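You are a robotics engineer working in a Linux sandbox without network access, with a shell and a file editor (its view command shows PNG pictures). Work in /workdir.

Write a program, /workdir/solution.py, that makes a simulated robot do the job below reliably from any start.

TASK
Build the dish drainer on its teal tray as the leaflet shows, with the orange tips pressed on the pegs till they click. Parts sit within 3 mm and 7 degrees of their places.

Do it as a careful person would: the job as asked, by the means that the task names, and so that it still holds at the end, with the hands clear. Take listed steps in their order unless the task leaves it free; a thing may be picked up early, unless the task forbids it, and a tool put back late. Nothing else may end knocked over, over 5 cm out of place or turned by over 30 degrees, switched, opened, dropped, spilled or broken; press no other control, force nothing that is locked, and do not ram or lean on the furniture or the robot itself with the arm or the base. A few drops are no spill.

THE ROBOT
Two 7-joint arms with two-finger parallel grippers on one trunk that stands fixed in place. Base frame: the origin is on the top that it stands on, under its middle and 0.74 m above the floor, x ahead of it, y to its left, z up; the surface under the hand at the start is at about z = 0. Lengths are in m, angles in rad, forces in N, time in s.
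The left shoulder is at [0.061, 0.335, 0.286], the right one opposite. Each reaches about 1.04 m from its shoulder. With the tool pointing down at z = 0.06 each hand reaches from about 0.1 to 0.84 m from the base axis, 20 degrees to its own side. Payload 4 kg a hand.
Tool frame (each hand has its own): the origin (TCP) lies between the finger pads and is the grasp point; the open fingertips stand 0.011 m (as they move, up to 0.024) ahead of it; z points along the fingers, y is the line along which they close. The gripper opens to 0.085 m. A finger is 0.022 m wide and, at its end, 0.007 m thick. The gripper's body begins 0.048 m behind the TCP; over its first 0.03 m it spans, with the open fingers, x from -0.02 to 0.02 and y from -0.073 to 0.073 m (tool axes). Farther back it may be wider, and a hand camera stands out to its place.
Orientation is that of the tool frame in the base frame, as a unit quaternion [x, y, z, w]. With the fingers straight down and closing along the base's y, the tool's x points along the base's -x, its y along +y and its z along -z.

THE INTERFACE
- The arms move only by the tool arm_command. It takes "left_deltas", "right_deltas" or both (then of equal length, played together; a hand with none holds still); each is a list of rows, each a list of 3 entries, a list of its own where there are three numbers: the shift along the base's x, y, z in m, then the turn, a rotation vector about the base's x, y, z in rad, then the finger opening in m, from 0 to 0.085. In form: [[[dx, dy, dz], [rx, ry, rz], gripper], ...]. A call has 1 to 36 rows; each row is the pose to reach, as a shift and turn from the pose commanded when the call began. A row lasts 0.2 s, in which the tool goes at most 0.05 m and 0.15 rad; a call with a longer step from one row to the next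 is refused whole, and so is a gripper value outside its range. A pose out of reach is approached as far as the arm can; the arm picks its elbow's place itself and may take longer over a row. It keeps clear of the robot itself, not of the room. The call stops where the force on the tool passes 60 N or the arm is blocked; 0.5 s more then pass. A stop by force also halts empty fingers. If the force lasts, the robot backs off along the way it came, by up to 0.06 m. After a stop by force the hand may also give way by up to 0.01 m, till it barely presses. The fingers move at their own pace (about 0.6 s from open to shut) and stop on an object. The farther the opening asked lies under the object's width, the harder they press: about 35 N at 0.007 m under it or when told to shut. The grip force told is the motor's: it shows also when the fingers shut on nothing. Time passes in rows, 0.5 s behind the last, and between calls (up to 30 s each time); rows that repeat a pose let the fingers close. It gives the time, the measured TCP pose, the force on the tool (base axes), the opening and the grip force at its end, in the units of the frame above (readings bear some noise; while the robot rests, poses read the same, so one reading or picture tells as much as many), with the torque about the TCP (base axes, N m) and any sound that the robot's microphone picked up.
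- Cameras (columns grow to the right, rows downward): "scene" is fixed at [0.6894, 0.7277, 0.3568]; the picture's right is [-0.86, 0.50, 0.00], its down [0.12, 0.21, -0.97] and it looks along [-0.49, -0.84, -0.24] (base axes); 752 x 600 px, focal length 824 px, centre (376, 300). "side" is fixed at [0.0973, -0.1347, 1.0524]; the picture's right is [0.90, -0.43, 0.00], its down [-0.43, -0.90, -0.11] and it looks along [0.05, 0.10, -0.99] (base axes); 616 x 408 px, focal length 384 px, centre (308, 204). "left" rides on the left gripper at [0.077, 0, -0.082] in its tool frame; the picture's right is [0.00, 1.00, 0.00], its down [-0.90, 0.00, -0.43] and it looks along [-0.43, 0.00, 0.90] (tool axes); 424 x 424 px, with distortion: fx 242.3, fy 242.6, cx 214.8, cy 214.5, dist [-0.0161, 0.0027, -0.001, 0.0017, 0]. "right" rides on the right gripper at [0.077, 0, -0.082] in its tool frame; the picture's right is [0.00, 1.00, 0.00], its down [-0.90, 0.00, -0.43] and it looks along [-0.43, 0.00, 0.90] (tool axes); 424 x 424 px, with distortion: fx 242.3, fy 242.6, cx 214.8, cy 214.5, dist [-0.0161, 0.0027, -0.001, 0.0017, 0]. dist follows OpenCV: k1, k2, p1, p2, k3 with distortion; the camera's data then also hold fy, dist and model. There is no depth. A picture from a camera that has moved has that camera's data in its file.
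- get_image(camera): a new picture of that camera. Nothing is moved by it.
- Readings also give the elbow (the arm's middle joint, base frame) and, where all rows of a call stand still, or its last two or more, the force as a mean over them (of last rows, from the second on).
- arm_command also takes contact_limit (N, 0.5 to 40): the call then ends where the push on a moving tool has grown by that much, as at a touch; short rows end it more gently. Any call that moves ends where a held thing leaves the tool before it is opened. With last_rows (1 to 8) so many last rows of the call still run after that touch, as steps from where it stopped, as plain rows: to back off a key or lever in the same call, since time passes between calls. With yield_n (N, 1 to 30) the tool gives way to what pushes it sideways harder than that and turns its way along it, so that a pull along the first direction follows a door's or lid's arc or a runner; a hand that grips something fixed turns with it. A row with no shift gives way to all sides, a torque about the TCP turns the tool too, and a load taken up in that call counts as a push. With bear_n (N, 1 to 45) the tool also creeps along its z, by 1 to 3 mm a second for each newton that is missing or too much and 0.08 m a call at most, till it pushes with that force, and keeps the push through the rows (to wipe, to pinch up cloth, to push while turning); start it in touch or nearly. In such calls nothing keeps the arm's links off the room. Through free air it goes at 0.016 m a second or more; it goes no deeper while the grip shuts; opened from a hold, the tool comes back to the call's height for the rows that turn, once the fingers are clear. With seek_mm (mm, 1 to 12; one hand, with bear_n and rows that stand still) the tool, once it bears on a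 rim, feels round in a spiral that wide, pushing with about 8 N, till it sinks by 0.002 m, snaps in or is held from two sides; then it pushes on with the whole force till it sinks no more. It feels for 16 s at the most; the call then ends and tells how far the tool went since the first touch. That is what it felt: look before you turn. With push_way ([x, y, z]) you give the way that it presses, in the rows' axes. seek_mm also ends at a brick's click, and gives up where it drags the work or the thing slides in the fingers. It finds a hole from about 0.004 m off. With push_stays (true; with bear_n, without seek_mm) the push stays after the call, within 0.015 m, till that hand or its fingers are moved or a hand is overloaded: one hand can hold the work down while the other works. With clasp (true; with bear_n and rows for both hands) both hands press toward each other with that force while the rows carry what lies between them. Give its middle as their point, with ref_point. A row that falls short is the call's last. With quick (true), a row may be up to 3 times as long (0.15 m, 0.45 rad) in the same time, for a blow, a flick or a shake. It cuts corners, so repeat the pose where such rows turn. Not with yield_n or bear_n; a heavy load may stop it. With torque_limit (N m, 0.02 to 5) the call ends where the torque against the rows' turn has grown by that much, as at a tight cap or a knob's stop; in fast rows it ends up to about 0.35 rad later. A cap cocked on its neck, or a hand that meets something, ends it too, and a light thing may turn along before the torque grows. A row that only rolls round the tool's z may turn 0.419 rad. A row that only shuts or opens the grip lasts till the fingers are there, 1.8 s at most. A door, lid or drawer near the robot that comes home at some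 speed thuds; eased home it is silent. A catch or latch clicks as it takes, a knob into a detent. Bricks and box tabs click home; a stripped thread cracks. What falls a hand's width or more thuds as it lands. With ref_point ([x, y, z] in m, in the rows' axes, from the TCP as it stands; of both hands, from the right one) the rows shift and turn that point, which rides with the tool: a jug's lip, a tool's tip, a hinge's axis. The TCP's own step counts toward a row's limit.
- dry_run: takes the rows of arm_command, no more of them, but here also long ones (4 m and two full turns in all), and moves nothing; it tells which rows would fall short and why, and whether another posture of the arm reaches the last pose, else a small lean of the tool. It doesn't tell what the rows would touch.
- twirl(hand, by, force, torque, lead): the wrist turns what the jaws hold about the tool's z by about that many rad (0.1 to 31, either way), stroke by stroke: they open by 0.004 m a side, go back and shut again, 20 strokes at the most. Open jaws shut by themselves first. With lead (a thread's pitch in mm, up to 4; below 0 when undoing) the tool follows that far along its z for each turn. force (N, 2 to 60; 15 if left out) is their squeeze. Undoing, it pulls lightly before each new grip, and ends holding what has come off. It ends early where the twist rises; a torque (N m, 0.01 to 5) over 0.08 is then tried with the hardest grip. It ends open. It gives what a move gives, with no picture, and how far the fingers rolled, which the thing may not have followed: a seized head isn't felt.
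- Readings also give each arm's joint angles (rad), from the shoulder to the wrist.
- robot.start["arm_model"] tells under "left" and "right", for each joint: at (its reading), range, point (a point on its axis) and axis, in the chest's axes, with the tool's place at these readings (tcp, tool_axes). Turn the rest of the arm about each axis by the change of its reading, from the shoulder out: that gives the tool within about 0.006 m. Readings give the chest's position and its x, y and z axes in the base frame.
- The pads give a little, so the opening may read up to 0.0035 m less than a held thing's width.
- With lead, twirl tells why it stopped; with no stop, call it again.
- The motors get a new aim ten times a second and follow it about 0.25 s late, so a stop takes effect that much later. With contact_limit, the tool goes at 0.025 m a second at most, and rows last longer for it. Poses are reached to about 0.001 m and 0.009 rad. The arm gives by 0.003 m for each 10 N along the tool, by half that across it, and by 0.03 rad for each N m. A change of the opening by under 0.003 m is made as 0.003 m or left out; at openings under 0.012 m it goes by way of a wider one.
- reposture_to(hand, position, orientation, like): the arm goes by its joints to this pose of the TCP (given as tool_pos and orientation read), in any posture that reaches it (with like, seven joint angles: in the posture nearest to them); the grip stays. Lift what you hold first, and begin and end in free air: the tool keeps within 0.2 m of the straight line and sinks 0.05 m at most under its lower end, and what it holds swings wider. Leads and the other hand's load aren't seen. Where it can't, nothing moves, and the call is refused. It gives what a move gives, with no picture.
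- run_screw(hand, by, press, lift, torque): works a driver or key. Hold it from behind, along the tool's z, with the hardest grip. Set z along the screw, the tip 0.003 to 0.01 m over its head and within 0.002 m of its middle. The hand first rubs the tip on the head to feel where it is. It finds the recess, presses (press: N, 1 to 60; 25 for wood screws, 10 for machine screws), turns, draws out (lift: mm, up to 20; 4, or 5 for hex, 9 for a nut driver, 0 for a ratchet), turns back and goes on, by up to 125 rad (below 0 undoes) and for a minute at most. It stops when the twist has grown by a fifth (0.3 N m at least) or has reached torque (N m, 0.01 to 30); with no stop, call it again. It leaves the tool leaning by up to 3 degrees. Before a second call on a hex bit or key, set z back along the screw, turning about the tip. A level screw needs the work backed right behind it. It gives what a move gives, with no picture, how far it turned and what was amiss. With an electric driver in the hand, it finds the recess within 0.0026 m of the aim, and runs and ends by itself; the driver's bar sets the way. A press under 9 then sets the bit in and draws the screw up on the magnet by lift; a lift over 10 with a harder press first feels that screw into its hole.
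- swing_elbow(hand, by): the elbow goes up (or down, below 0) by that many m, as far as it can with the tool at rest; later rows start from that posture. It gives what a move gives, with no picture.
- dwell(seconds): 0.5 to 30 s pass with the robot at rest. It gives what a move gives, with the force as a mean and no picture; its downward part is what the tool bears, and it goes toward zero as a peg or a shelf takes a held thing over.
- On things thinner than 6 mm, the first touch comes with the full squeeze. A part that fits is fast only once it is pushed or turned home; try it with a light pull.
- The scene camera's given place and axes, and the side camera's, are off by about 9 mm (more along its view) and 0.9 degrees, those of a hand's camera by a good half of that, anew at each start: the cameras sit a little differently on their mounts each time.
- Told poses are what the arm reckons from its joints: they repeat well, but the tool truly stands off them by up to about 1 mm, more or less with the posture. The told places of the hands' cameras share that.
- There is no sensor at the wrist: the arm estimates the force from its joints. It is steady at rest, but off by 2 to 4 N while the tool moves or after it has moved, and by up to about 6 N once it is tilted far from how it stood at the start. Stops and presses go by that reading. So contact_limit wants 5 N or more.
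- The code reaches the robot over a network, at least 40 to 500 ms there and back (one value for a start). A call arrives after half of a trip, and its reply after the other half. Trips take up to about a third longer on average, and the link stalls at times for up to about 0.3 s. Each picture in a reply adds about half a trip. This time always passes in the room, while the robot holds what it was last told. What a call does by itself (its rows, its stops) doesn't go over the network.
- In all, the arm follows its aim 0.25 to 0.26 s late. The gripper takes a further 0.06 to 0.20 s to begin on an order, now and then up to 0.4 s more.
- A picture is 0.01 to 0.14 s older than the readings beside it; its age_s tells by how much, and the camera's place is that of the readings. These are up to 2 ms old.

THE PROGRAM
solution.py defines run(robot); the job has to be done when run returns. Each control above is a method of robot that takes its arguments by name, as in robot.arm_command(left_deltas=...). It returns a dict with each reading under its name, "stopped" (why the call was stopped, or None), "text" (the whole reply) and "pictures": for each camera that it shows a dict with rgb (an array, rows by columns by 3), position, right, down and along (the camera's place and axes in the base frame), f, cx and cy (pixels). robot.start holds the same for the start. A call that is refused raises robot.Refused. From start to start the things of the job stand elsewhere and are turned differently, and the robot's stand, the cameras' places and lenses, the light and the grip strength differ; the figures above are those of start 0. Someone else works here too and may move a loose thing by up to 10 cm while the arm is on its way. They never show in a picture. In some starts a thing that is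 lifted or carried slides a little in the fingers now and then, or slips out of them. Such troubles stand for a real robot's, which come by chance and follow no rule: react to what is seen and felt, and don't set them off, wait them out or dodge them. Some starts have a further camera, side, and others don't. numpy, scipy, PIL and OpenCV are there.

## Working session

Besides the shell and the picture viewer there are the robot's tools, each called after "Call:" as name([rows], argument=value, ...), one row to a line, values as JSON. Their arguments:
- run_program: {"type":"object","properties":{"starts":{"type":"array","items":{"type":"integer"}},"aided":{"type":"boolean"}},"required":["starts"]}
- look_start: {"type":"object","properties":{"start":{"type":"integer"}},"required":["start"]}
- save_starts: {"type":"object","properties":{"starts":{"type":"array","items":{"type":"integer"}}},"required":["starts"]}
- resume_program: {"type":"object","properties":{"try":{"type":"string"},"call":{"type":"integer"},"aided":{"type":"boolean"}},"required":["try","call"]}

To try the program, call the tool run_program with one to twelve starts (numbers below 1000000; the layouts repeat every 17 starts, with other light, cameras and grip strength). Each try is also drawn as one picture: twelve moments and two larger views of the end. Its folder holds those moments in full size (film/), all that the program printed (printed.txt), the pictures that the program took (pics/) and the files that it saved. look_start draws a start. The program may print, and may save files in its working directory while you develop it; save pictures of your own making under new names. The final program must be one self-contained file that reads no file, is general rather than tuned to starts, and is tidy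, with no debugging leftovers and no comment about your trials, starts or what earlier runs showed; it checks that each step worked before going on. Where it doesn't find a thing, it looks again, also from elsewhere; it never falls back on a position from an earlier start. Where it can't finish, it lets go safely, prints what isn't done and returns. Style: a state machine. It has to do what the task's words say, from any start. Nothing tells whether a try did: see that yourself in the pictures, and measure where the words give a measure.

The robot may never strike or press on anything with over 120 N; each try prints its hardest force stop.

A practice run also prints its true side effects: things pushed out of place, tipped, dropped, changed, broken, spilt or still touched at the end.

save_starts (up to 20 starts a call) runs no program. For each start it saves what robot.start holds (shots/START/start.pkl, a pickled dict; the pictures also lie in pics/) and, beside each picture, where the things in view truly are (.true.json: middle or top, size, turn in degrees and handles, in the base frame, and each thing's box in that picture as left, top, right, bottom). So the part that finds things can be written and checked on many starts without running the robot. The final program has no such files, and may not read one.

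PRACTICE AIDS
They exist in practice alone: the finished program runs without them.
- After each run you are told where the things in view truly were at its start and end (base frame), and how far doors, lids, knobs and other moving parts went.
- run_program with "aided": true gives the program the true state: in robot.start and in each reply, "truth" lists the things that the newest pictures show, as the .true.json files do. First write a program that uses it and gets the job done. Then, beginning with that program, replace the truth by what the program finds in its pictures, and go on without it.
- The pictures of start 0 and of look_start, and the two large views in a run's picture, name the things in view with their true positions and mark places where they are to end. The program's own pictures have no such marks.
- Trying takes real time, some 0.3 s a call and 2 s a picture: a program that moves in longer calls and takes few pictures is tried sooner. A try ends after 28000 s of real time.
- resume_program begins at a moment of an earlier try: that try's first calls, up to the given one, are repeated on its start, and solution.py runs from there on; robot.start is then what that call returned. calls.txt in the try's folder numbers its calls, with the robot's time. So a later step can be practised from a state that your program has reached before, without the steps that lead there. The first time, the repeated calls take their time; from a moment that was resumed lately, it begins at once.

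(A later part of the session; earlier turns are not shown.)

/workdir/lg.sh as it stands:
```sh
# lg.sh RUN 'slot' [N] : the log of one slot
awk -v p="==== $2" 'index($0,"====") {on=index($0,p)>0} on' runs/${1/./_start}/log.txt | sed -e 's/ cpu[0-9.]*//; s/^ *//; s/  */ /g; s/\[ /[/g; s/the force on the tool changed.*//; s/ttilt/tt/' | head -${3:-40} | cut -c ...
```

```bash
cd /workdir; cat src/a_geom.py src/c_arm.py src/f_rig.py; ls runs/024_start42 | head -20; cat log.py
```

```text
import contextlib
import dataclasses
import enum
import functools
import itertools
import math
from dataclasses import dataclass, field

import cv2
import numpy as np
from scipy.spatial.transform import Rotation

MM = 0.001
DEG = math.pi / 180
HANDS = ("left", "right")
OTHER = {"left": "right", "right": "left"}


# ---------------------------------------------------------------- poses

def shift(x=0.0, y=0.0, z=0.0):
    """4x4 translations; the arguments broadcast."""
    xyz = np.stack(np.broadcast_arrays(x, y, z), -1)
    pose = np.tile(np.eye(4), xyz.shape[:-1] + (1, 1))
    pose[..., :3, 3] = xyz
    return pose


def turn(axis, angle):
    """4x4 rotations about the axis "x", "y" or "z"."""
    i, j = {"x": (1, 2), "y": (2, 0), "z": (0, 1)}[axis]
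    pose = np.tile(np.eye(4), np.shape(angle) + (1, 1))
    pose[..., i, i] = pose[..., j, j] = np.cos(angle)
    pose[..., j, i] = np.sin(angle)
    pose[..., i, j] = -np.sin(angle)
    return pose


def frame(position, rotation):
    pose = np.eye(4)
    pose[:3, :3], pose[:3, 3] = rotation, position
    return pose


def inverse(pose):
    return np.linalg.inv(pose)


def moved(pose, points):
    """Points (n, 3) taken through one pose or a stack of poses."""
    return points @ np.swapaxes(pose[..., :3, :3], -1, -2) + pose[..., None, :3, 3]


def nudged(pose, step):
    """Poses shifted by step[:3] and turned about their own origin by step[3:], in base axes."""
    step = np.asarray(step, float)
    result = np.tile(pose, step.shape[:-1] + (1, 1))
    result[..., :3, :3] = Rotation.from_rotvec(step[..., 3:]).as_matrix() @ pose[:3, :3]
    result[..., :3, 3] += step[..., :3]
    return result


def difference(to, start):
    """The step for which nudged(start, step) is `to`."""
    spin = Rotation.from_matrix(to[:3, :3] @ start[:3, :3].T).as_rotvec()
    return np.r_[to[:3, 3] - start[:3, 3], spin]


def gap(a, b):
    """Distance and angle between two poses."""
    step = difference(a, b)
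    return np.linalg.norm(step[:3]), np.linalg.norm(step[3:])


def levelled(pose):
    """The nearest pose that stands upright on the table."""
    return shift(*pose[:2, 3]) @ turn("z", math.atan2(pose[1, 0], pose[0, 0]))


def unit(vectors):
    return vectors / np.maximum(np.linalg.norm(vectors, axis=-1, keepdims=True), 1e-12)


def grid(*axes):
    """All combinations of the values on the axes, one array for each axis."""
    return [a.ravel() for a in np.meshgrid(*axes, indexing="ij")]


TOOL_DOWN = turn("y", math.pi)


# ---------------------------------------------------------------- the arms

SHOULDER = {"left": np.array([0.06, 0.33, 0.286]), "right": np.array([0.06, -0.33, 0.286])}
UPPER_ARM, FOREARM, WRIST_TO_TOOL = 0.4208, 0.3143, 0.3095
# Postures keep the elbow on top: azimuth, shoulder, elbow, forearm roll, wrist bend, wrist roll.
POSTURE_LOW = np.array([-2.6, -0.7, 0.45, -1.8, 0.35, -2.7])
POSTURE_HIGH = np.array([2.6, 1.6, 2.47, 1.8, 1.9, 2.7])
CAMERA_ON_TOOL = shift(0.077, 0, -0.082) @ turn("y", -25.4 * DEG) @ turn("z", 90 * DEG)


def posture_for(hand, tool):
    """Inverse kinematics for one tool pose or a stack of them."""
    wrist = tool[..., :3, 3] - WRIST_TO_TOOL * tool[..., :3, 2] - SHOULDER[hand]
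    span = np.linalg.norm(wrist, axis=-1)
    cosine = (span ** 2 - UPPER_ARM ** 2 - FOREARM ** 2) / (2 * UPPER_ARM * FOREARM)
    elbow = np.arccos(np.clip(cosine, -1, 1))
    azimuth = np.arctan2(wrist[..., 1], wrist[..., 0])
    shoulder = np.arccos(wrist[..., 2] / span) - np.arctan2(
        FOREARM * np.sin(elbow), UPPER_ARM + FOREARM * np.cos(elbow))
    m = turn("y", -shoulder - elbow) @ turn("z", -azimuth) @ tool @ turn("z", math.pi)
    return np.stack([azimuth, shoulder, elbow, np.arctan2(m[..., 1, 2], m[..., 0, 2]),
                     np.arccos(np.clip(m[..., 2, 2], -1, 1)), np.arctan2(m[..., 2, 1], -m[..., 2, 0])], -1)


def tool_for(hand, posture):
    """Forward kinematics for one posture or a stack of them."""
    azimuth, shoulder, elbow, roll, bend, wrist = np.moveaxis(posture, -1, 0)
    return (shift(*SHOULDER[hand]) @ turn("z", azimuth) @ turn("y", shoulder) @ shift(z=UPPER_ARM)
            @ turn("y", elbow) @ shift(z=FOREARM) @ turn("z", roll) @ turn("y", bend)
            @ turn("z", wrist + math.pi) @ shift(z=WRIST_TO_TOOL))


def forearm(hand, tool):
    """Points along the forearm's axis for a tool pose."""
    azimuth, shoulder, elbow = posture_for(hand, tool)[:3]
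    link = shift(*SHOULDER[hand]) @ turn("z", azimuth) @ turn("y", shoulder) @ shift(z=UPPER_ARM) @ turn("y", elbow)
    return moved(link, np.outer(np.linspace(0, FOREARM, 8), [0, 0, 1]))


def joint_room(hand, tool):
    """How far (rad) the tightest joint stays from its limit; below 0 is out of reach."""
    posture = posture_for(hand, tool)
    return np.minimum(posture - POSTURE_LOW, POSTURE_HIGH - posture).min(-1)


def joint_angles(hand, posture):
    """The seven joint readings that belong to a posture."""
    side = 1 if hand == "left" else -1
    azimuth, shoulder, elbow, roll, bend, wrist = posture
    return [-side * azimuth, shoulder, 0.0, elbow, side * roll, bend, side * wrist]


def straight(start, end, stride=0.04, swing=0.13):
    """Row poses along the straight line from start to end."""
    distance, angle = gap(end, start)
    count = max(1, math.ceil(max(distance / stride, angle / swing)))
    return list(nudged(start, np.outer(np.arange(1, count + 1) / count, difference(end, start))))


def sweep(hand, start, end):
    """Row poses from start to end that change the posture evenly, and so stay in reach."""
    first, last = posture_for(hand, start), posture_for(hand, end)
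    share = np.linspace(0, 1, 41)
    fine = tool_for(hand, first + np.outer(share, last - first))
    lengths = np.linalg.norm(np.diff(fine[:, :3, 3], axis=0), axis=1)
    angles = Rotation.from_matrix(fine[1:, :3, :3] @ np.swapaxes(fine[:-1, :3, :3], 1, 2)).magnitude()
    rows = np.r_[0, np.cumsum(np.maximum(lengths / 0.04, angles / 0.135) + 1e-9)]
    share = np.interp(np.linspace(0, rows[-1], math.ceil(rows[-1]) + 1)[1:], rows, share)
    return list(tool_for(hand, first + np.outer(share, last - first)))


FINGER_HALF = 11 * MM


def fingertip(width):
    """How far the fingertips stand ahead of the tool's origin at an opening."""
    return math.sqrt(0.057 ** 2 - (width / 2 - 0.0054) ** 2) - 0.0323


@functools.lru_cache(maxsize=None)
def hand_solids(opening_mm):
    """Fingers, palm, camera and wrist in the tool's frame."""
    hand = Shape("hand", DARK)
    face, end = opening_mm / 2, fingertip(opening_mm * MM) / MM
    curl = 0.8 * (1 - opening_mm / 85)
    inner, outer = (face + 7.7, end - 44.5), (face + 25.7, end - 51)
    knuckle = (30.6 + 31.7 * math.cos(curl - 0.12), -83.5 + 31.7 * math.sin(curl - 0.12))
    links = [((face + 3.7, end - 3.7), (face + 3.7, end - 38), 11, 3.7),
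             ((face + 9, end - 23), (face + 10, end - 45), 11, 4),
             (inner, outer, 13.5, 6.5), ((13.2, -77.5), inner, 19.5, 6.5),
             (knuckle, outer, 13.5, 6), ((30.6, -83.5), knuckle, 13.5, 7)]
    for side in (-1, 1):
        for (y0, z0), (y1, z1), wide, thick in links:
            pose = shift(0, side * (y0 + y1) / 2, (z0 + z1) / 2) @ turn("x", math.atan2(side * (y0 - y1), z1 - z0))
            hand.solid(pose, (wide, thick, math.hypot(y1 - y0, z1 - z0) / 2 + thick))
    hand.block((-30, -38, -90), (30, 38, -64))
    hand.rod((0, 0, -90), (0, 0, -355), 46)
    hand.block((-75, -25, -130), (-30, 25, -80))
    hand.block((40, -45, -185), (75, 45, -145))
    return hand.solids


CAMERA_SOLIDS = Solids(CAMERA_ON_TOOL @ shift(z=-0.012), (0.017, 0.017, 0.017), [False])


# ---------------------------------------------------------------- the robot

class Rig:
    """The robot's controls and readings, in terms of poses."""

    def __init__(self, robot):
        self.robot, self.reading, self.heard = robot, robot.start, []
        self.mounts = {hand: Mount() for hand in HANDS}
        self.openings = dict.fromkeys(HANDS, 0.085)

    def note(self, reply):
        self.reading = reply
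        self.heard.append(str(reply.get("heard") or ""))

    @property
    def clock(self):
        return self.reading["clock"]

    def tool(self, hand):
        return frame(self.reading[f"{hand}_tool_pos"], Rotation.from_quat(self.reading[f"{hand}_orientation"]).as_matrix())

    def width(self, hand):
        return self.reading[f"{hand}_width"]

    def force(self, hand):
        return np.array(self.reading[f"{hand}_force"])

    def arm(self, hand):
        """The solids of an arm as it stands, with its hand."""
        tool, elbow, links = self.tool(hand), np.array(self.reading[f"{hand}_elbow"]), Shape("arm", PALE)
        for joint in (SHOULDER[hand], tool[:3, 3] - WRIST_TO_TOOL * tool[:3, 2]):
            links.rod(joint / MM, elbow / MM, 50, outline=False)
        return links.solids + (hand_solids(round(max(self.width(hand), 0) / MM)) + CAMERA_SOLIDS).at(tool)

    def rows(self, hand, poses):
        steps = [difference(pose, self.tool(hand)) for pose in poses]
        return {f"{hand}_deltas": [[step[:3].tolist(), step[3:].tolist(), float(self.openings[hand])] for step in steps]}

    def play(self, hand, poses, **options):
        """Runs through the poses; tells whether the tool got to the last one."""
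        for first in range(0, len(poses), 20):
            batch = poses[first:first + 20]
            self.note(self.robot.arm_command(**self.rows(hand, batch), **options))
            distance, angle = gap(self.tool(hand), batch[-1])
            if self.reading["stopped"] or distance > 6 * MM or angle > 0.05:
                return False
        return True

    def line(self, hand, goal, stride=0.04, **options):
        return self.play(hand, straight(self.tool(hand), goal, stride) + [goal], **options)

    def jaws(self, hand, opening):
        self.openings[hand] = opening
        self.play(hand, [self.tool(hand)] * 2)

    def unload(self, hand):
        """Takes back the push with which the arm bears down."""
        push = self.force(hand)[2]
        if push > 4:
            self.line(hand, shift(z=0.3 * MM * (push - 2)) @ self.tool(hand))

    def reposture(self, hand, goal):
        self.note(self.robot.reposture_to(
            hand=hand, position=goal[:3, 3].tolist(), orientation=Rotation.from_matrix(goal[:3, :3]).as_quat().tolist(),
            like=[float(angle) for angle in joint_angles(hand, posture_for(hand, goal))]))

    def look(self, hand):
        reply = self.robot.get_image(camera=hand)
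        self.heard.append(str(reply.get("heard") or ""))
        return View(reply["pictures"][hand], self.mounts[hand], self.width(hand))
calls.pkl
calls.txt
film
film.png
finds.pkl
fits.pkl
log.txt
pics
printed.txt
solution.py
states.pkl


# ---- dev logging
import random as _rnd
_LOG = []
def _log(*a):
    with open('log.txt', 'a') as f: print(*a, file=f)
_SH = {'drainer tray': TRAY, 'plate hoop': HOOP, 'cup peg': PEG, 'cutlery cup': CUP, 'cup divider': DIVIDER, 'peg tip': TIP, 'hoop block': HOOP_STAND, 'peg block': PEG_STAND}
_R = [None]; _J = [None]
_fit = fit
_so = lambda s: (s.poses, s.halves, s.rounds)
def fit(shape, pose, views, others, spread, pivot=None):
    f = _fit(shape, pose, views, others, spread, pivot); _all.append(f)
    if _in[0]:
        with open('fits.pkl', 'ab') as o: _pk.dump(dict(n=_R[0].n, name=shape.name, solids=_so(shape.solids), edges=shape.edges.astype(np.float32), pose=pose, views=[(v.n, v.mount.error) for v in views], others=_so(others), spread=spread, pivot=pivot, result=f.pose, q=f.quality), o)
    return f
_in = [False]; _all = []
_look = Rig.look
def look(self, hand):
    v = _look(self, hand); v.n = _R[0].n; v.truth = _R[0].truth; return v
Rig.look = look
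def _vs_truth(shape, pose, views):
    c = [t for v in views for t in v.truth or [] if _SH.get(t['name']) is shape]
    if not c: return ''
    m = moved(pose, shape.middle[None])[0]; t = min(c, key=lambda t: np.linalg.norm(m - t['centre']))
    return f" err {((m - t['centre']) * 1000).round(1)} tt {t['tilt']}"
def _tilt(p): return round(math.degrees(math.acos(min(p[2, 2], 1))), 1)
def _mm(d): return (d[:3] * 1000).round(1)
_confirm = Table.confirm
def confirm(self, body, views):
    before = body.pose; _in[0] = True; ok = _confirm(self, body, views); _in[0] = False; f = _all[-1]; _all.clear(); d = difference(f.pose, before)
    _log(f"     #{_R[0].n} {body.shape.name} {'ok' if ok else 'NO'} v{len(views)} q{f.quality:.2f} s{f.shown:.0f} d{_mm(d)} r{math.degrees(np.linalg.norm(d[3:])):.1f} tilt {_tilt(f.pose)}" + _vs_truth(body.shape, f.pose, views))
    return ok
Table.confirm = confirm
_held = Job.held_fit
def held_fit(self, views):
    _in[0] = True; f, s = _held(self, views); _in[0] = False; a, b = _all[-2:]; _all.clear(); d = difference(f.pose, self.plan.part.pose)
    _log(f"     #{_R[0].n} held {self.plan.part.shape.name} v{len(views)} q{f.quality:.2f} ev {a.evidence:.0f}/{b.evidence:.0f} {'SLID' if f is b else 'doubt' if s else ''} d{_mm(d)} r{math.degrees(np.linalg.norm(d[3:])):.1f} tilt {_tilt(f.pose)}" + _vs_truth(self.plan.part.shape, f.pose, views))
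    if f is b: _LOG.append(f'{self.slot.name}:slid')
    return f, s
Job.held_fit = held_fit
_watch = Job.watch
def watch(self):
    ok = _watch(self); _LOG.append(f"{self.slot.name}:watch{'' if ok else ' NONE'}"); _log('     watch', ok); return ok
Job.watch = watch
_redis = Table.rediscover
def rediscover(self, body, views, seats=()):
    with open('finds.pkl', 'ab') as o: _pk.dump(dict(n=_R[0].n, body=self.bodies.index(body), bodies=[(b.shape.name, b.pose, b in self.lost) for b in self.bodies], seats=list(seats), views=[(v.n, v.mount.error) for v in views]), o)
    _all.clear(); ok = _redis(self, body, views, seats)
    _log(f'     #{_R[0].n} rediscover', body.shape.name, ok, f'v{len(views)}', ' | '.join(f'q{f.quality:.2f} e{f.evidence:.0f} {(moved(f.pose, body.shape.middle[None])[0] * 1000).round()} t{_tilt(f.pose):.0f}' for f in sorted(_all, key=lambda f: -f.evidence)[:3]), _vs_truth(body.shape, body.pose, views)); return ok
Table.rediscover = rediscover
_rev = Table.reverse
def reverse(self, body, views):
    r = _rev(self, body, views); _all.clear()
    if r: _log('     REVERSED', body.shape.name, _tilt(body.pose)); _LOG.append(f'{_J[0].slot.name}:reversed')
    return r
Table.reverse = reverse
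_search = search
def search(shape, *a, **k):
    F = _search(shape, *a, **k)
    _log('     search', shape.name, ' | '.join(f'q{f.quality:.2f} s{f.shown:.0f} {(f.pose[:3, 3] * 1000).round()} t{_tilt(f.pose):.0f}' for f in F[:5])); return F
_play = Rig.play
def play(self, hand, poses, **o):
    J = _J[0]
    if _DROP[0] and J.holding and hand == J.plan.hand and len(poses) > 5:
        _DROP[0] = False; room = J.table.solids(J.plan.part).distance(np.array([[*p[:2, 3], 0.02] for p in poses])); k = _rnd.choice([i for i in range(1, len(poses) - 1) if room[i] > min(_OPEN, room[1:-1].max() - 1e-6)])
        if _TILT is None:
            steps = poses[:k + 3][-20:]
            if k + 3 > 20: _play(self, hand, poses[:k + 3 - 20])
            kw = self.rows(hand, steps)
            for row in kw[hand + '_deltas'][-3:]: row[2] = min(J.plan.width + 0.006, 0.085)
            self.note(self.robot.arm_command(**kw))
        else:
            a = _rnd.uniform(0, 6.3); poses = poses[:k + 1] + straight(poses[k], nudged(poses[k], [0, 0, 0, _TILT * math.cos(a), _TILT * math.sin(a), 0])); k = len(poses) - 1; _play(self, hand, poses + [poses[k]] * 2)
            self.openings[hand] = min(J.plan.width + 0.006, 0.085); _play(self, hand, [poses[k]] * 4)
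        _log(f'     DROPPED at row {k} of {len(poses)}', (poses[k][:3, 3] * 1000).round()); self.jaws(hand, max(J.plan.width - 0.01, 0)); return False
    ok = _play(self, hand, poses, **o); r = self.reading
    if 'left the tool' in str(r['stopped']): _LOG.append(f'{J.slot.name}:SLIP')
    if not ok or r.get('heard') or 'bear_n' in o:
        d = difference(self.tool(hand), poses[-1]); why = (r['stopped'] or '): SHORT ' + str(r[hand + '_joint angles'])) if not ok else ''
        _log(f"     #{_R[0].n} play {list(o.values())[:2]} off {_mm(d)} F{r[hand + '_force']} w{r[hand + '_width'] * 1000:.1f} {why[why.find('):') + 2:][:45]} {r.get('heard') or ''}")
    return ok
Rig.play = play
_DROP = [False]; _DROPS = []
_HOOK = lambda J: None
_TILT = None; _OPEN = -1; _ABORT = 6; _UNTIL = None; _RESUME = None; _SKIP = []; _SEED = 0
class _Quit(BaseException): pass
import io as _io, base64 as _b64
_PERS = {s.name: s for s in (*KINDS, LEAFLET, WALL)}
class _Pickler(_pk.Pickler):
    def persistent_id(s, o):
        if isinstance(o, Shape): return ('shape', o.name)
        if isinstance(o, State): return ('view', 0)
        if isinstance(o, Recorder): return ('robot', 0)
        if isinstance(o, View): return ('view', 0)
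        if isinstance(o, dict) and 'pictures' in o: return ('reading', {k: v for k, v in o.items() if k not in ('pictures', 'truth', 'text')})
        if isinstance(o, type) and o.__name__ in ('Job', 'Rig', 'Table', 'Body', 'Slot', 'Plan', 'Grip', 'Mount'): return ('class', o.__name__)
class _Unpickler(_pk.Unpickler):
    def persistent_load(s, p): return {'shape': lambda: _PERS[p[1]], 'robot': lambda: _R[0], 'view': lambda: None, 'reading': lambda: p[1], 'class': lambda: globals()[p[1]]}[p[0]]()
def _snapshot(job, name):
    b = _io.BytesIO(); _Pickler(b).dump(job)
    with open('states.pkl', 'ab') as o: _pk.dump((_R[0].n, name, job.slot.name, b.getvalue()), o)
def _wrap(name):
    f = getattr(Job, name)
    def g(self):
        t = _tm.process_time()
        if name in ('choose', 'carry', 'find', 'approach', 'align', 'inspect'): _snapshot(self, name)
        if self.slot.setbacks >= _ABORT: _LOG.append(f'{self.slot.name}:ABORT'); raise _Quit
        if name == 'choose' and _UNTIL and any(s.part and s.name == _UNTIL for s in self.slots): raise _Quit
        if name == 'carry' and self.slot.name in _DROPS and not self.plan.aside and self.holding: _DROPS.remove(self.slot.name); self.slot.setbacks = 0; _DROP[0] = True; _LOG.append(f'{self.slot.name}:DROP')
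        try: s = f(self)
        except Exception as e:
            _log(f'  {name} RAISED {e!r} line', _tb.extract_tb(e.__traceback__)[-1].name, _tb.extract_tb(e.__traceback__)[-1].lineno); _LOG[-1:] in ([f'{self.slot.name}:DROP'], [f'{self.slot.name}:SLIP']) or _LOG.append(f'{self.slot.name}:{name}!')
            if name in ('insert', 'press'): _log('     left', round(self.height_left() * 1000, 1))
            raise
        x = ''
        if name == 'choose' and s is State.APPROACH:
            p = self.plan; x = f"==== {self.slot.name} {p.hand} {'ASIDE ' + str(_tilt(p.ending)) if p.aside else ''} lean {math.degrees(math.atan2(-p.grasp[2, 0], -p.grasp[2, 2])):.0f} w{p.grip.width} cost {p.cost % 20:.1f} at {(p.part.pose[:3, 3] * 1000).round()} tilt {_tilt(p.part.pose)}"
        if name in ('align', 'check') and s is not State.FIND and self.slot.base.part:
            o = inverse(self.seat()) @ self.plan.part.pose; x = f'misfit {_mm(o[:3, 3])} lean {_tilt(o)} w{self.rig.width(self.plan.hand) * 1000:.1f}'
        if name in ('insert', 'press') and self.holding: x += f' left {self.height_left() * 1000:.1f}'
        if name == 'calibrate': x = str({h: (m.error * [1e3, 1e3, 1e3, 57, 57, 57, 100]).round(1) for h, m in self.rig.mounts.items()})
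        if s is State.SET_DOWN: _LOG.append(f'{self.slot.name}:set down')
        if s is State.FIND: _LOG.append(f'{self.slot.name}:{name}>lost {self.table.lost[-1].shape.name}') if name != 'recover' else 0
        _log(f'  {name} -> {s.name} #{_R[0].n} t{_R[0].clock:.0f} cpu{_tm.process_time() - t:.1f} {x}'); return s
    setattr(Job, name, g)
for _s in State:
    if _s is not State.DONE: _wrap(_s.name.lower())
def run(robot):
    np.set_printoptions(suppress=True, linewidth=250)
    _R[0] = Recorder(robot); _J[0] = Job(_R[0]); _rnd.seed(_SEED or int(np.asarray(robot.start['pictures']['scene']['rgb']).sum())); state = State.START
    if _RESUME: _J[0] = _Unpickler(_io.BytesIO(_b64.b64decode(_RESUME[1]))).load(); state = State[_RESUME[0].upper()]
    _HOOK(_J[0])
    _J[0].slots = [s for s in _J[0].slots if not any(k in s.name for k in _SKIP)]
    for group in _DROP_GROUPS:
        names = [s.name for s in _J[0].slots if any(g in s.name for g in group.strip('+123456789').split('|'))]
        _DROPS.extend(names * int(group[-1]) if '+' in group else [_rnd.choice(names)])
    _J[0].state = state
    try: _J[0].run()
    except _Quit: pass
    finally:
        out = []; last = None
        for e in _LOG:
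            slot, what = e.split(':'); out.append(what if slot == last else f'[{slot}] {what}'); last = slot
        print(f't{_R[0].clock:.0f} ' + ', '.join(out)[:700])
```

```bash
cd /workdir; for s in 37 38 39 41 42; do echo "== $s"; bash lg.sh 024.$s "divider" 60 170 | grep -E "held|watch|====|misfit|play|RAISED"; done
```

```text
== 37
choose -> APPROACH #159 t365 ==== divider right lean 0 w12 cost 1.3 at [315. -334. 8.] tilt 0.3
#172 held divider v1 q0.57 ev 39/45 doubt d[0.3 0.2 -0.8] r0.9 tilt 1.0 err [0.6 -1.5 -2.2] tt 0
watch True
#177 held divider v2 q0.60 ev 68/66 d[0.5 1.2 0.3] r0.6 tilt 0.2 err [0.8 0.1 0. ] tt 0
#180 held divider v2 q0.59 ev 63/57 d[0.1 -0.6 -0. ] r0.4 tilt 0.3 err [-0.1 0.4 -0.6] tt 0
#183 held divider v2 q0.55 ev 56/58 SLID d[0.3 1.4 -1.2] r2.1 tilt 1.8 err [-0.1 0.4 -1.5] tt 0
#186 held divider v2 q0.58 ev 64/64 d[-0.5 -1.3 0.6] r1.6 tilt 1.4 err [0.3 0. -0.9] tt 2
#189 held divider v2 q0.58 ev 64/63 d[-0.2 -0.3 -0.1] r0.2 tilt 0.1 err [0.7 -0.5 -1.7] tt 1
align -> INSERT #189 t422 misfit [0. 0.4 78.4] lean 0.1 w12.1
#191 play [7] off [0.3 -0. 5. ] F[1.4, -4.4, 0.4] w12.1 
check -> CHOOSE #195 t433 misfit [0. -0. 0.9] lean 0.3 w20.9
== 38
choose -> APPROACH #198 t453 ==== divider right lean 0 w12 cost 0.6 at [366. -300. 9.] tilt 0.8
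#211 held divider v1 q0.62 ev 49/55 doubt d[0.9 0.6 0. ] r0.7 tilt 0.4 err [0.9 -2.5 -0.2] tt 1
watch True
#216 held divider v2 q0.61 ev 75/73 d[0.6 0.7 -0.7] r0.2 tilt 0.5 err [1. -1.1 -1. ] tt 1
#219 held divider v2 q0.57 ev 69/70 d[0. 0.3 1.3] r0.7 tilt 0.3 err [-0.1 -1.4 0.2] tt 1
#222 held divider v2 q0.57 ev 66/67 d[-0.4 -0.1 -0.9] r0.1 tilt 0.2 err [-0.1 -2. -0.5] tt 1
align -> INSERT #222 t510 misfit [0.4 -0.2 76.7] lean 0.3 w12.2
#224 play [7] off [-0.2 0.2 5. ] F[0.5, 0.2, 1.9] w12.2 
check -> CHOOSE #228 t522 misfit [-0. -0. 0.2] lean 0.2 w21.1
== 39
choose -> APPROACH #158 t362 ==== divider right lean 8 w12 cost 1.4 at [289. -239. 7.] tilt 0.4
#171 held divider v1 q0.64 ev 63/66 d[0.1 -0.2 -0.8] r0.7 tilt 0.2 err [-0.2 -1.3 -1.7] tt 2
#173 held divider v1 q0.64 ev 63/68 doubt d[0.3 0. -0.1] r0.0 tilt 0.2 err [-0.9 -1.1 -1.5] tt 2
watch True
#178 held divider v2 q0.63 ev 88/83 d[0.2 -0.3 -0.2] r0.8 tilt 0.8 err [0.1 -0.8 -1.7] tt 2
#181 held divider v2 q0.63 ev 83/91 d[-0.5 -0.1 0.3] r0.5 tilt 0.8 err [-1. -0.8 -1.7] tt 1
#184 held divider v2 q0.63 ev 90/93 d[0.6 0.1 -0. ] r0.7 tilt 0.5 err [-0.4 -0.5 -0.8] tt 1
align -> INSERT #184 t426 misfit [0. 0.2 77.7] lean 1.0 w11.8
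#186 play [7] off [0.4 0.1 4.5] F[0.9, -0.5, 1.4] w11.8 
check -> CHOOSE #190 t437 misfit [-0.1 0. 0.6] lean 0.5 w21.1
== 41
choose -> APPROACH #165 t442 ==== divider right lean 0 w12 cost 0.8 at [320. -311. 8.] tilt 0.6
#174 held divider v1 q0.66 ev 52/67 doubt d[0.1 -0.4 -1.1] r0.2 tilt 0.2 err [-1.1 -0.9 -0.8] tt 1
watch True
#178 held divider v2 q0.60 ev 70/71 d[-0.2 -0.2 -0.7] r0.5 tilt 0.4 err [-1.2 -0.6 -0.5] tt 1
#181 held divider v2 q0.64 ev 76/85 d[0. -0.4 -0.4] r0.3 tilt 0.5 err [-0.6 -0.9 -1.7] tt 1
#184 held divider v2 q0.64 ev 74/77 d[-0.2 0.3 0.1] r0.6 tilt 0.2 err [-1.4 -0.6 -0.8] tt 1
#187 held divider v2 q0.64 ev 78/83 d[0.4 0.3 0.1] r0.4 tilt 0.2 err [-0.9 -1.2 -0.7] tt 1
#190 held divider v2 q0.66 ev 74/85 SLID d[-1.1 -0.4 -1.4] r1.6 tilt 0.5 err [-1.8 -1.7 -2.4] tt 1
align -> INSERT #190 t487 misfit [0.7 -1.1 76.6] lean 0.5 w12.0
#192 play [7] off [-0.1 -0.1 4. ] F[-2.9, -2.6, 0.4] w12.0 
check -> CHOOSE #196 t500 misfit [0. -0.2 0.8] lean 1.0 w20.8
== 42
choose -> APPROACH #184 t481 ==== divider right lean 16 w12 cost 1.5 at [219. -180. 7.] tilt 0.7
#197 held divider v1 q0.63 ev 64/74 doubt d[0.6 0.1 -0.1] r0.6 tilt 0.2 err [-0.8 -2.2 -0.3] tt 2
watch True
#200 held divider v2 q0.67 ev 110/111 d[1.4 -0.2 0.1] r1.3 tilt 0.8 err [-0.3 -2.2 -0.1] tt 2
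#203 held divider v2 q0.65 ev 103/106 d[0.2 0.4 0.6] r0.3 tilt 0.1 err [0.3 -2.1 0. ] tt 2
#206 held divider v2 q0.64 ev 98/102 d[-0.2 -0.1 -1.1] r0.1 tilt 0.4 err [-0.5 -1.8 -0.8] tt 2
align -> INSERT #206 t542 misfit [-0.4 -0.2 77. ] lean 0.5 w12.0
#208 play [7] off [0.1 0.2 5.5] F[1.4, 1.0, 1.9] w12.0 
check -> CHOOSE #212 t555 misfit [0. -0.1 -0.1] lean 1.1 w20.8
```

```bash
cd /workdir; cat build.sh mk.sh; head -30 core.py; cat src/d_vision.py
```

```text
cd /workdir; cat src/*.py > core.py
cd /workdir; cat src/*.py > core.py; cat core.py rec.py log.py > solution.py; echo "_DROP_GROUPS = '$*'.split()" >> solution.py; python -m pyflakes core.py 2>/dev/null; python -c "import solution"
import contextlib
import dataclasses
import enum
import functools
import itertools
import math
from dataclasses import dataclass, field

import cv2
import numpy as np
from scipy.spatial.transform import Rotation

MM = 0.001
DEG = math.pi / 180
HANDS = ("left", "right")
OTHER = {"left": "right", "right": "left"}


# ---------------------------------------------------------------- poses

def shift(x=0.0, y=0.0, z=0.0):
    """4x4 translations; the arguments broadcast."""
    xyz = np.stack(np.broadcast_arrays(x, y, z), -1)
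    pose = np.tile(np.eye(4), xyz.shape[:-1] + (1, 1))
    pose[..., :3, 3] = xyz
    return pose


def turn(axis, angle):
    """4x4 rotations about the axis "x", "y" or "z"."""


# ---------------------------------------------------------------- pictures

POLARITY = {TEAL: 2 * unit(np.array([-1.0, 0.7, 0.3])), DARK: unit(np.array([-1.0, -1.0, -1.0]))}
PIXEL_ERROR = 1.0
CHANCE = 0.25
WORKSPACE = ((-0.1, 0.76), (-0.72, 0.72))


def ramp(value, zero, one):
    return np.clip((value - zero) / (one - zero), 0, 1)


def pick(image, pixels):
    """The image's values at subpixel places."""
    flat = pixels.reshape(-1, pixels.shape[-2], 2).astype(np.float32)
    values = cv2.remap(image, flat, None, cv2.INTER_LINEAR, borderMode=cv2.BORDER_REPLICATE)
    return values.reshape(pixels.shape[:-1] + image.shape[2:])


def colour_maps(image):
    """For each pixel, how well it suits each colour of the kit, judged against the table's wood."""
    logs = np.log(image + 6)
    tone = np.dstack([logs[..., 0] - logs[..., 1], logs[..., 2] - logs[..., 1], logs.mean(-1)])
    wooden = (tone[..., 0] > 0.05) & (tone[..., 1] < -0.12) & (tone[..., 1] > -0.9) & (tone[..., 2] > 3.8)
    table = np.median(tone[wooden], 0) if wooden.sum() > 500 else np.array([0.25, -0.35, 4.8])
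    red, blue, light = np.moveaxis(tone - table, -1, 0)
    maps = {
        TEAL: ramp(red, -0.25, -0.5),
        PALE: ramp(red, -0.6, -0.45) * ramp(red, 0.2, 0.08) * ramp(blue, -0.7, -0.4) * ramp(light, -1.2, -0.7),
        GREY: ramp(red, -0.6, -0.45) * ramp(red, 0.05, -0.08) * ramp(blue, -0.1, 0.08) * ramp(light, 0.3, 0),
        PAPER: ramp(red, -0.6, -0.45) * ramp(red, 0.03, -0.06) * ramp(light, -0.5, -0.2),
        ORANGE: ramp(red, 0.15, 0.35),
        YELLOW: ramp(blue, -0.3, -0.6) * ramp(red, 0.4, 0.25),
        WOOD: ramp(np.abs(red), 0.35, 0.2) * ramp(np.abs(blue), 0.55, 0.35) * ramp(light, -1.8, -1.3),
        DARK: ramp(light, -0.3, -0.8),
    }
    return np.array([maps[colour] for colour in sorted(maps)], np.float32), math.exp(table[2])


@dataclass
class Mount:
    """How a hand's camera differs from what the robot tells: shift, turn and focal length."""
    error: np.ndarray = field(default_factory=lambda: np.zeros(7))


class View:
    """One undistorted picture with its camera and the hand that shows in it."""

    def __init__(self, picture, mount, width):
        axes = Rotation.from_matrix(np.c_[picture["right"], picture["down"], picture["along"]]).as_matrix()
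        self.told, self.mount = frame(picture["position"], axes), mount
        self.focal = np.array([picture["f"], picture.get("fy", picture["f"])])
        self.centre = np.array([picture["cx"], picture["cy"]]) - 0.5
        self.tool = self.told @ inverse(CAMERA_ON_TOOL)
        self.hand = hand_solids(round(max(width, 0) / MM)).at(self.tool)
        rgb = np.asarray(picture["rgb"], np.float32)
        self.size = np.array(rgb.shape[1::-1])
        lens = frame([0, 0, 0], np.r_[np.c_[np.diag(self.focal), self.centre], [[0, 0, 1]]])[:3, :3]
        places = cv2.initUndistortRectifyMap(lens, np.array(picture.get("dist", np.zeros(5)), float), None, lens,
                                             rgb.shape[1::-1], cv2.CV_32FC1)
        rgb = np.maximum(cv2.remap(rgb, *places, cv2.INTER_CUBIC, borderMode=cv2.BORDER_REPLICATE), 0)
        soft = cv2.GaussianBlur(rgb, (0, 0), 0.8)
        self.colours, brightness = colour_maps(soft)
        self.sharp, self.soft = cv2.GaussianBlur(rgb, (0, 0), 0.5) / brightness, soft / brightness

    def camera(self, error=None):
        error = self.mount.error if error is None else error
        return self.told @ nudged(np.eye(4), error[:6])

    def project(self, pose, points, error=None):
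        """Pixels of points of a thing at a pose, or at each of a stack of poses."""
        error = self.mount.error if error is None else error
        seen = moved(inverse(self.camera(error)) @ pose, points)
        return seen[..., :2] / np.maximum(seen[..., 2:], 0.01) * self.focal * (1 + error[6]) + self.centre

    def inside(self, pixels, border=4):
        return ((pixels > border) & (pixels < self.size - 1 - border)).all(-1)

    def on_level(self, pixels, height):
        """Where the rays of these pixels meet a level plane."""
        camera = self.camera()
        flat = (pixels - self.centre) / (self.focal * (1 + self.mount.error[6]))
        rays = np.c_[flat, np.ones(len(flat))] @ camera[:3, :3].T
        return camera[:3, 3] + rays * (height - camera[2, 3]) / np.minimum(rays[:, 2:], -1e-3)

    def suits(self, colours, pixels):
        """How well the picture suits the colour of each sample (last axis) at these pixels."""
        stacked = np.clip(pixels, 0, self.size - 1) + np.c_[0 * colours, colours * self.size[1]]
        return pick(self.colours.reshape(-1, self.size[0]), stacked)


# ---------------------------------------------------------------- finding shapes in pictures

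@dataclass
class Trace:
    """The edge samples of a shape that show in a view, with their outward normals in the picture."""
    view: View
    points: np.ndarray
    normals: np.ndarray
    colours: np.ndarray
    weights: np.ndarray
    lengths: np.ndarray
    leniency: float  # what an edge of the wrong colour still counts; the fingers shade what they hold

    def suits(self, pixels):
        return self.leniency + (1 - self.leniency) * self.view.suits(self.colours, pixels)


def trace(view, shape, pose, others, thinning=1):
    rows = shape.edges[::thinning]
    eye = (inverse(pose) @ view.camera())[:3, 3]
    sight = unit(rows[:, :3] - eye)
    across = np.cross(rows[:, 3:6], sight)
    foreshortening = np.linalg.norm(across, axis=1)
    across, inward = unit(across), rows[:, 6:9]
    lean = (across * inward).sum(1)
    out = np.where(lean[:, None] > 0, -across, across)
    points = rows[:, :3] + rows[:, 9:10] * out
    in_outline = np.abs(lean) >= 0.7 * np.linalg.norm(inward, axis=1)
    pixels = view.project(pose, points)
    keep = (in_outline | (rows[:, 11] > 0)) & (foreshortening > 0.08) & view.inside(pixels)
    keep[keep] = ~shape.solids.grown(-0.4 * MM).hide(eye, points[keep])
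    from_hand = view.hand.distance(moved(pose, rows[::8, :3] + rows[::8, 9:10] * out[::8])).min(initial=1.0)
    blockers = view.hand.grown(-MM if from_hand < 8 * MM else MM) + others
    keep[keep] = ~blockers.hide(view.camera()[:3, 3], moved(pose, points[keep]))
    points, pixels = points[keep], pixels[keep]
    along = view.project(pose, points + MM * rows[keep, 3:6]) - pixels
    normals = unit(along[:, ::-1] * [1, -1])
    normals *= np.sign((normals * (view.project(pose, points + MM * out[keep]) - pixels)).sum(1))[:, None]
    lengths, worth = np.linalg.norm(along, axis=1), np.where(in_outline[keep] | (rows[keep, 10] == DARK), 1, 0.6)
    return Trace(view, points, normals, rows[keep, 10].astype(int), np.minimum(lengths, 1) * worth, lengths * worth,
                 0.6 if from_hand < 3 * MM else 0.15)


def strength(step, colours):
    """The size of a colour step from outside to inside, with its sign where that is known."""
    size = np.sqrt((step ** 2).sum(-1))
    for colour, way in POLARITY.items():
        size = np.where(colours == colour, np.maximum(step @ way, 0), size)
    return size


def support(traces, poses, slack):
    """For each pose, the share of the edges that have their contrast within `slack` pixels."""
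    total, weight = np.zeros(len(poses)), 10.0
    for t in traces:
        if len(t.points):
            pixels = t.view.project(poses, t.points)
            inner, outer = pixels - slack * t.normals, pixels + slack * t.normals
            step = strength(pick(t.view.soft, inner) - pick(t.view.soft, outer), t.colours) ** 2
            total += (step / (step + 0.22 ** 2) * t.suits(inner) * t.view.inside(pixels, 0)) @ t.weights
            weight += t.weights.sum()
    return total / weight


def measure(t, pose, reach):
    """Where each edge truly lies along its normal, and how clear it is (0 to 1)."""
    pixels = t.view.project(pose, t.points)
    offsets = np.arange(-reach - 1, reach + 1.01, 0.5)
    places = pixels + offsets[:, None, None] * t.normals
    sideways = t.normals[:, ::-1] * [1, -1] * np.where(t.colours == DARK, 0.3, 0.9)[:, None]
    profile = sum(pick(t.view.sharp, places + k * sideways) for k in (-1, 0, 1)) / 3
    step = strength(profile[:-2] - profile[2:], t.colours)
    before, peak, after = step[:-2], step[1:-1], step[2:]
    suits = t.suits(places[2:-2] - np.where(t.colours == TEAL, 2.5, 1.5)[:, None] * t.normals)
    merit = peak * suits * ((peak >= before) & (peak >= after))
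    best = np.argmax(merit * np.exp(-(offsets[2:-2, None] / reach) ** 2), 0), np.arange(len(pixels))
    bend = np.maximum(2 * peak[best] - before[best] - after[best], 1e-6)
    offset = offsets[2:-2][best[0]] + np.clip(0.25 * (after[best] - before[best]) / bend, -0.25, 0.25)
    clear = peak[best] ** 2 / (peak[best] ** 2 + 0.07 ** 2) * suits[best] * (merit[best] > 0)
    return pixels + offset[:, None] * t.normals, clear


def solve(misses, start, spread, weights, tolerance):
    """Robust least squares for parameters whose prior is 0 +- spread."""
    values = start.copy()
    for _ in range(4):
        miss = misses(values)
        slope = np.stack([misses(values + 0.01 * spread * way) - miss for way in np.eye(len(values))], 1) / 0.01
        trust = weights / (1 + (miss / tolerance) ** 2) / PIXEL_ERROR ** 2
        information = slope.T @ (trust[:, None] * slope) + np.eye(len(values))
        values = values - spread * np.linalg.solve(information, slope.T @ (trust * miss) + values / spread)
    return values


@dataclass
class Fit:
    pose: np.ndarray
    quality: float  # the share of the edges in view that lie where they should
    shown: float  # how much edge is in view
    evidence: float = 0.0  # the length of edge that is found beyond what chance would give


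def spread_of(shift_mm, turn_deg):
    return np.r_[np.multiply(shift_mm, MM * np.ones(3)), np.multiply(turn_deg, DEG * np.ones(3))]


def fit(shape, pose, views, others, spread, pivot=None):
    """The pose near `pose` that suits the views; `spread` is its doubt about the `pivot` frame."""
    pivot = pose if pivot is None else pivot
    from_pivot = inverse(pivot) @ pose
    others = others.near(pose[:3, 3], 0.35)
    random = np.random.default_rng(0)

    def posed(step):
        return pivot @ nudged(np.eye(4), step) @ from_pivot

    def roughed(step, rounds):
        for scale, slack in rounds:
            steps = step + np.r_[np.zeros((1, 6)), random.normal(size=(400, 6))] * scale * spread
            traces = [trace(view, shape, posed(step), others, 2) for view in views]
            step = steps[np.argmax(support(traces, posed(steps), slack) - 0.004 * ((steps / spread) ** 2).sum(1))]
        return step

    def refined(step):
        for reach in (3, 2, 2):
            traces = [t for t in (trace(view, shape, posed(step), others) for view in views) if len(t.points)]
            if not traces:
                return -np.inf, Fit(pose, 0.0, 0.0)
            found = [measure(t, posed(step), reach) for t in traces]
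            clear = np.concatenate([c * t.weights for t, (_, c) in zip(traces, found)])

            def misses(values):
                at = posed(values)
                return np.concatenate([((t.view.project(at, t.points) - places) * t.normals).sum(1)
                                       for t, (places, _) in zip(traces, found)])

            step = solve(misses, step, spread, clear, reach / 3)
        weights, lengths = np.concatenate([(t.weights, t.lengths) for t in traces], 1)
        hits = np.concatenate([c for _, c in found]) * np.exp(-(misses(step) / 1.2) ** 2)
        result = Fit(posed(step), hits @ weights / (weights.sum() + 5), weights.sum(), (hits - CHANCE) @ lengths)
        return result.evidence - 0.004 * lengths.sum() * ((step / spread) ** 2).sum(), result

    schedules = ([], [(0.6, 2.2), (0.25, 1.6)], [(1.2, 3.0), (0.5, 2.2), (0.2, 1.6)], [(1.6, 3.0), (0.6, 2.2), (0.2, 1.6)])
    return max((refined(roughed(np.zeros(6), rounds)) for rounds in schedules), key=lambda pair: pair[0])[1]


def patches(views, others, colour, height, size, count):
    """Places on a level plane where the views agree on a patch of a colour, about `size` across."""
    if not views:
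        return []
    cell = min(size / 4, 15 * MM)
    xs, ys = np.arange(*WORKSPACE[0], cell), np.arange(*WORKSPACE[1], cell)
    points = np.c_[(*grid(xs, ys), np.full(len(xs) * len(ys), height))]
    pixels = [view.project(np.eye(4), points).reshape(len(xs), len(ys), 2) for view in views]
    seen = np.array([view.inside(places).ravel() for view, places in zip(views, pixels)])
    values = seen * [pick(view.colours[colour], places).ravel() for view, places in zip(views, pixels)]
    coloured = values.max(0) > 0.5
    for view, shows in zip(views, seen):
        for batch in np.array_split(np.flatnonzero(shows & coloured), 4):
            shows[batch] = ~(view.hand.grown(2 * MM) + others).hide(view.camera()[:3, 3], points[batch])
    level = ((values * seen).sum(0) / (seen.sum(0) + 0.3)).reshape(len(xs), len(ys)) ** 2
    level = cv2.GaussianBlur(level, (0, 0), size / cell / 4) - cv2.GaussianBlur(level, (0, 0), size / cell)
    peaks = np.flatnonzero((level >= cv2.dilate(level, np.ones((5, 5)))) & (level > 0.015))
    return points[peaks[np.argsort(-level.ravel()[peaks])][:count]]


def best_views(views, shape, pose, others, count):
    shown = np.array([trace(view, shape, pose, others, 4).weights.sum() for view in views])
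    return [views[i] for i in np.argsort(-shown)[:count] if shown[i] > 0]


def search(shape, guesses, radius, views, others, spread, count):
    """Up to `count` different fits, best first, of a shape that lies within `radius` of a guessed pose.

    The guesses come as one stack of poses for each place.
    """
    stride = max(3 * MM, radius / 9)
    offsets = np.arange(-radius, radius + MM, stride)
    shifts, thinning, ranked = shift(*grid(offsets, offsets)), 1 + len(shape.edges) // 200, []
    for stack in guesses:
        near = others.near(stack[0, :3, 3], 0.3)
        clear = best_views(views, shape, stack[0], near, 4)
        for guess in stack:
            traces = [trace(view, shape, guess, near, thinning) for view in clear[:3]]
            merit = support(traces, shifts @ guess, 1.3 + stride / (4 * MM))
            ranked.append((merit.max(), shifts[np.argmax(merit)] @ guess, clear))
    tried, fits, middle = [], [], shape.edges[None, :, :3].mean(1)
    for _, pose, clear in sorted(ranked, key=lambda entry: -entry[0]):
        if len(tried) < count and all(gap(pose, other)[0] > 15 * MM or gap(pose, other)[1] > 0.3 for other in tried):
            tried.append(pose)
            fits.append(fit(shape, pose, clear, others, spread, frame(moved(pose, middle)[0], np.eye(3))))
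    return sorted(fits, key=lambda found: -found.quality)


def calibrate(shape, pose, views):
    """Sets the views' common mount from a shape that lies flat on the table; gives the shape's pose."""
    mount, nothing, pose = views[0].mount, Solids(), levelled(pose)
    poses = [fit(shape, pose, [view], nothing, spread_of((9, 9, 7), (1, 1, 2.5))).pose for view in views]
    spread = np.r_[spread_of(5, 0.6), 0.008, 0.03, 0.03, 0.2]
    values = np.r_[mount.error, np.zeros(3)]

    def posed(values):
        return pose @ shift(*values[7:9]) @ turn("z", values[9])

    for tolerance in (10, 2, 0.7, 0.7):
        traces = [trace(view, shape, own, nothing) for view, own in zip(views, poses)]
        found = [measure(t, own, 2) for t, own in zip(traces, poses)]

        def misses(values):
            return np.concatenate([((t.view.project(posed(values), t.points, values[:7]) - places) * t.normals).sum(1)
                                   for t, (places, _) in zip(traces, found)])

        clear = np.concatenate([c * t.weights for t, (_, c) in zip(traces, found)])
        values = solve(misses, values, spread, 0.2 * clear, tolerance)
        if tolerance <= 2:
            mount.error, poses = values[:7], [posed(values)] * len(views)
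    return Fit(posed(values), clear @ np.exp(-(misses(values) / 1.2) ** 2) / sum(t.weights.sum() for t in traces), 1.0)
```

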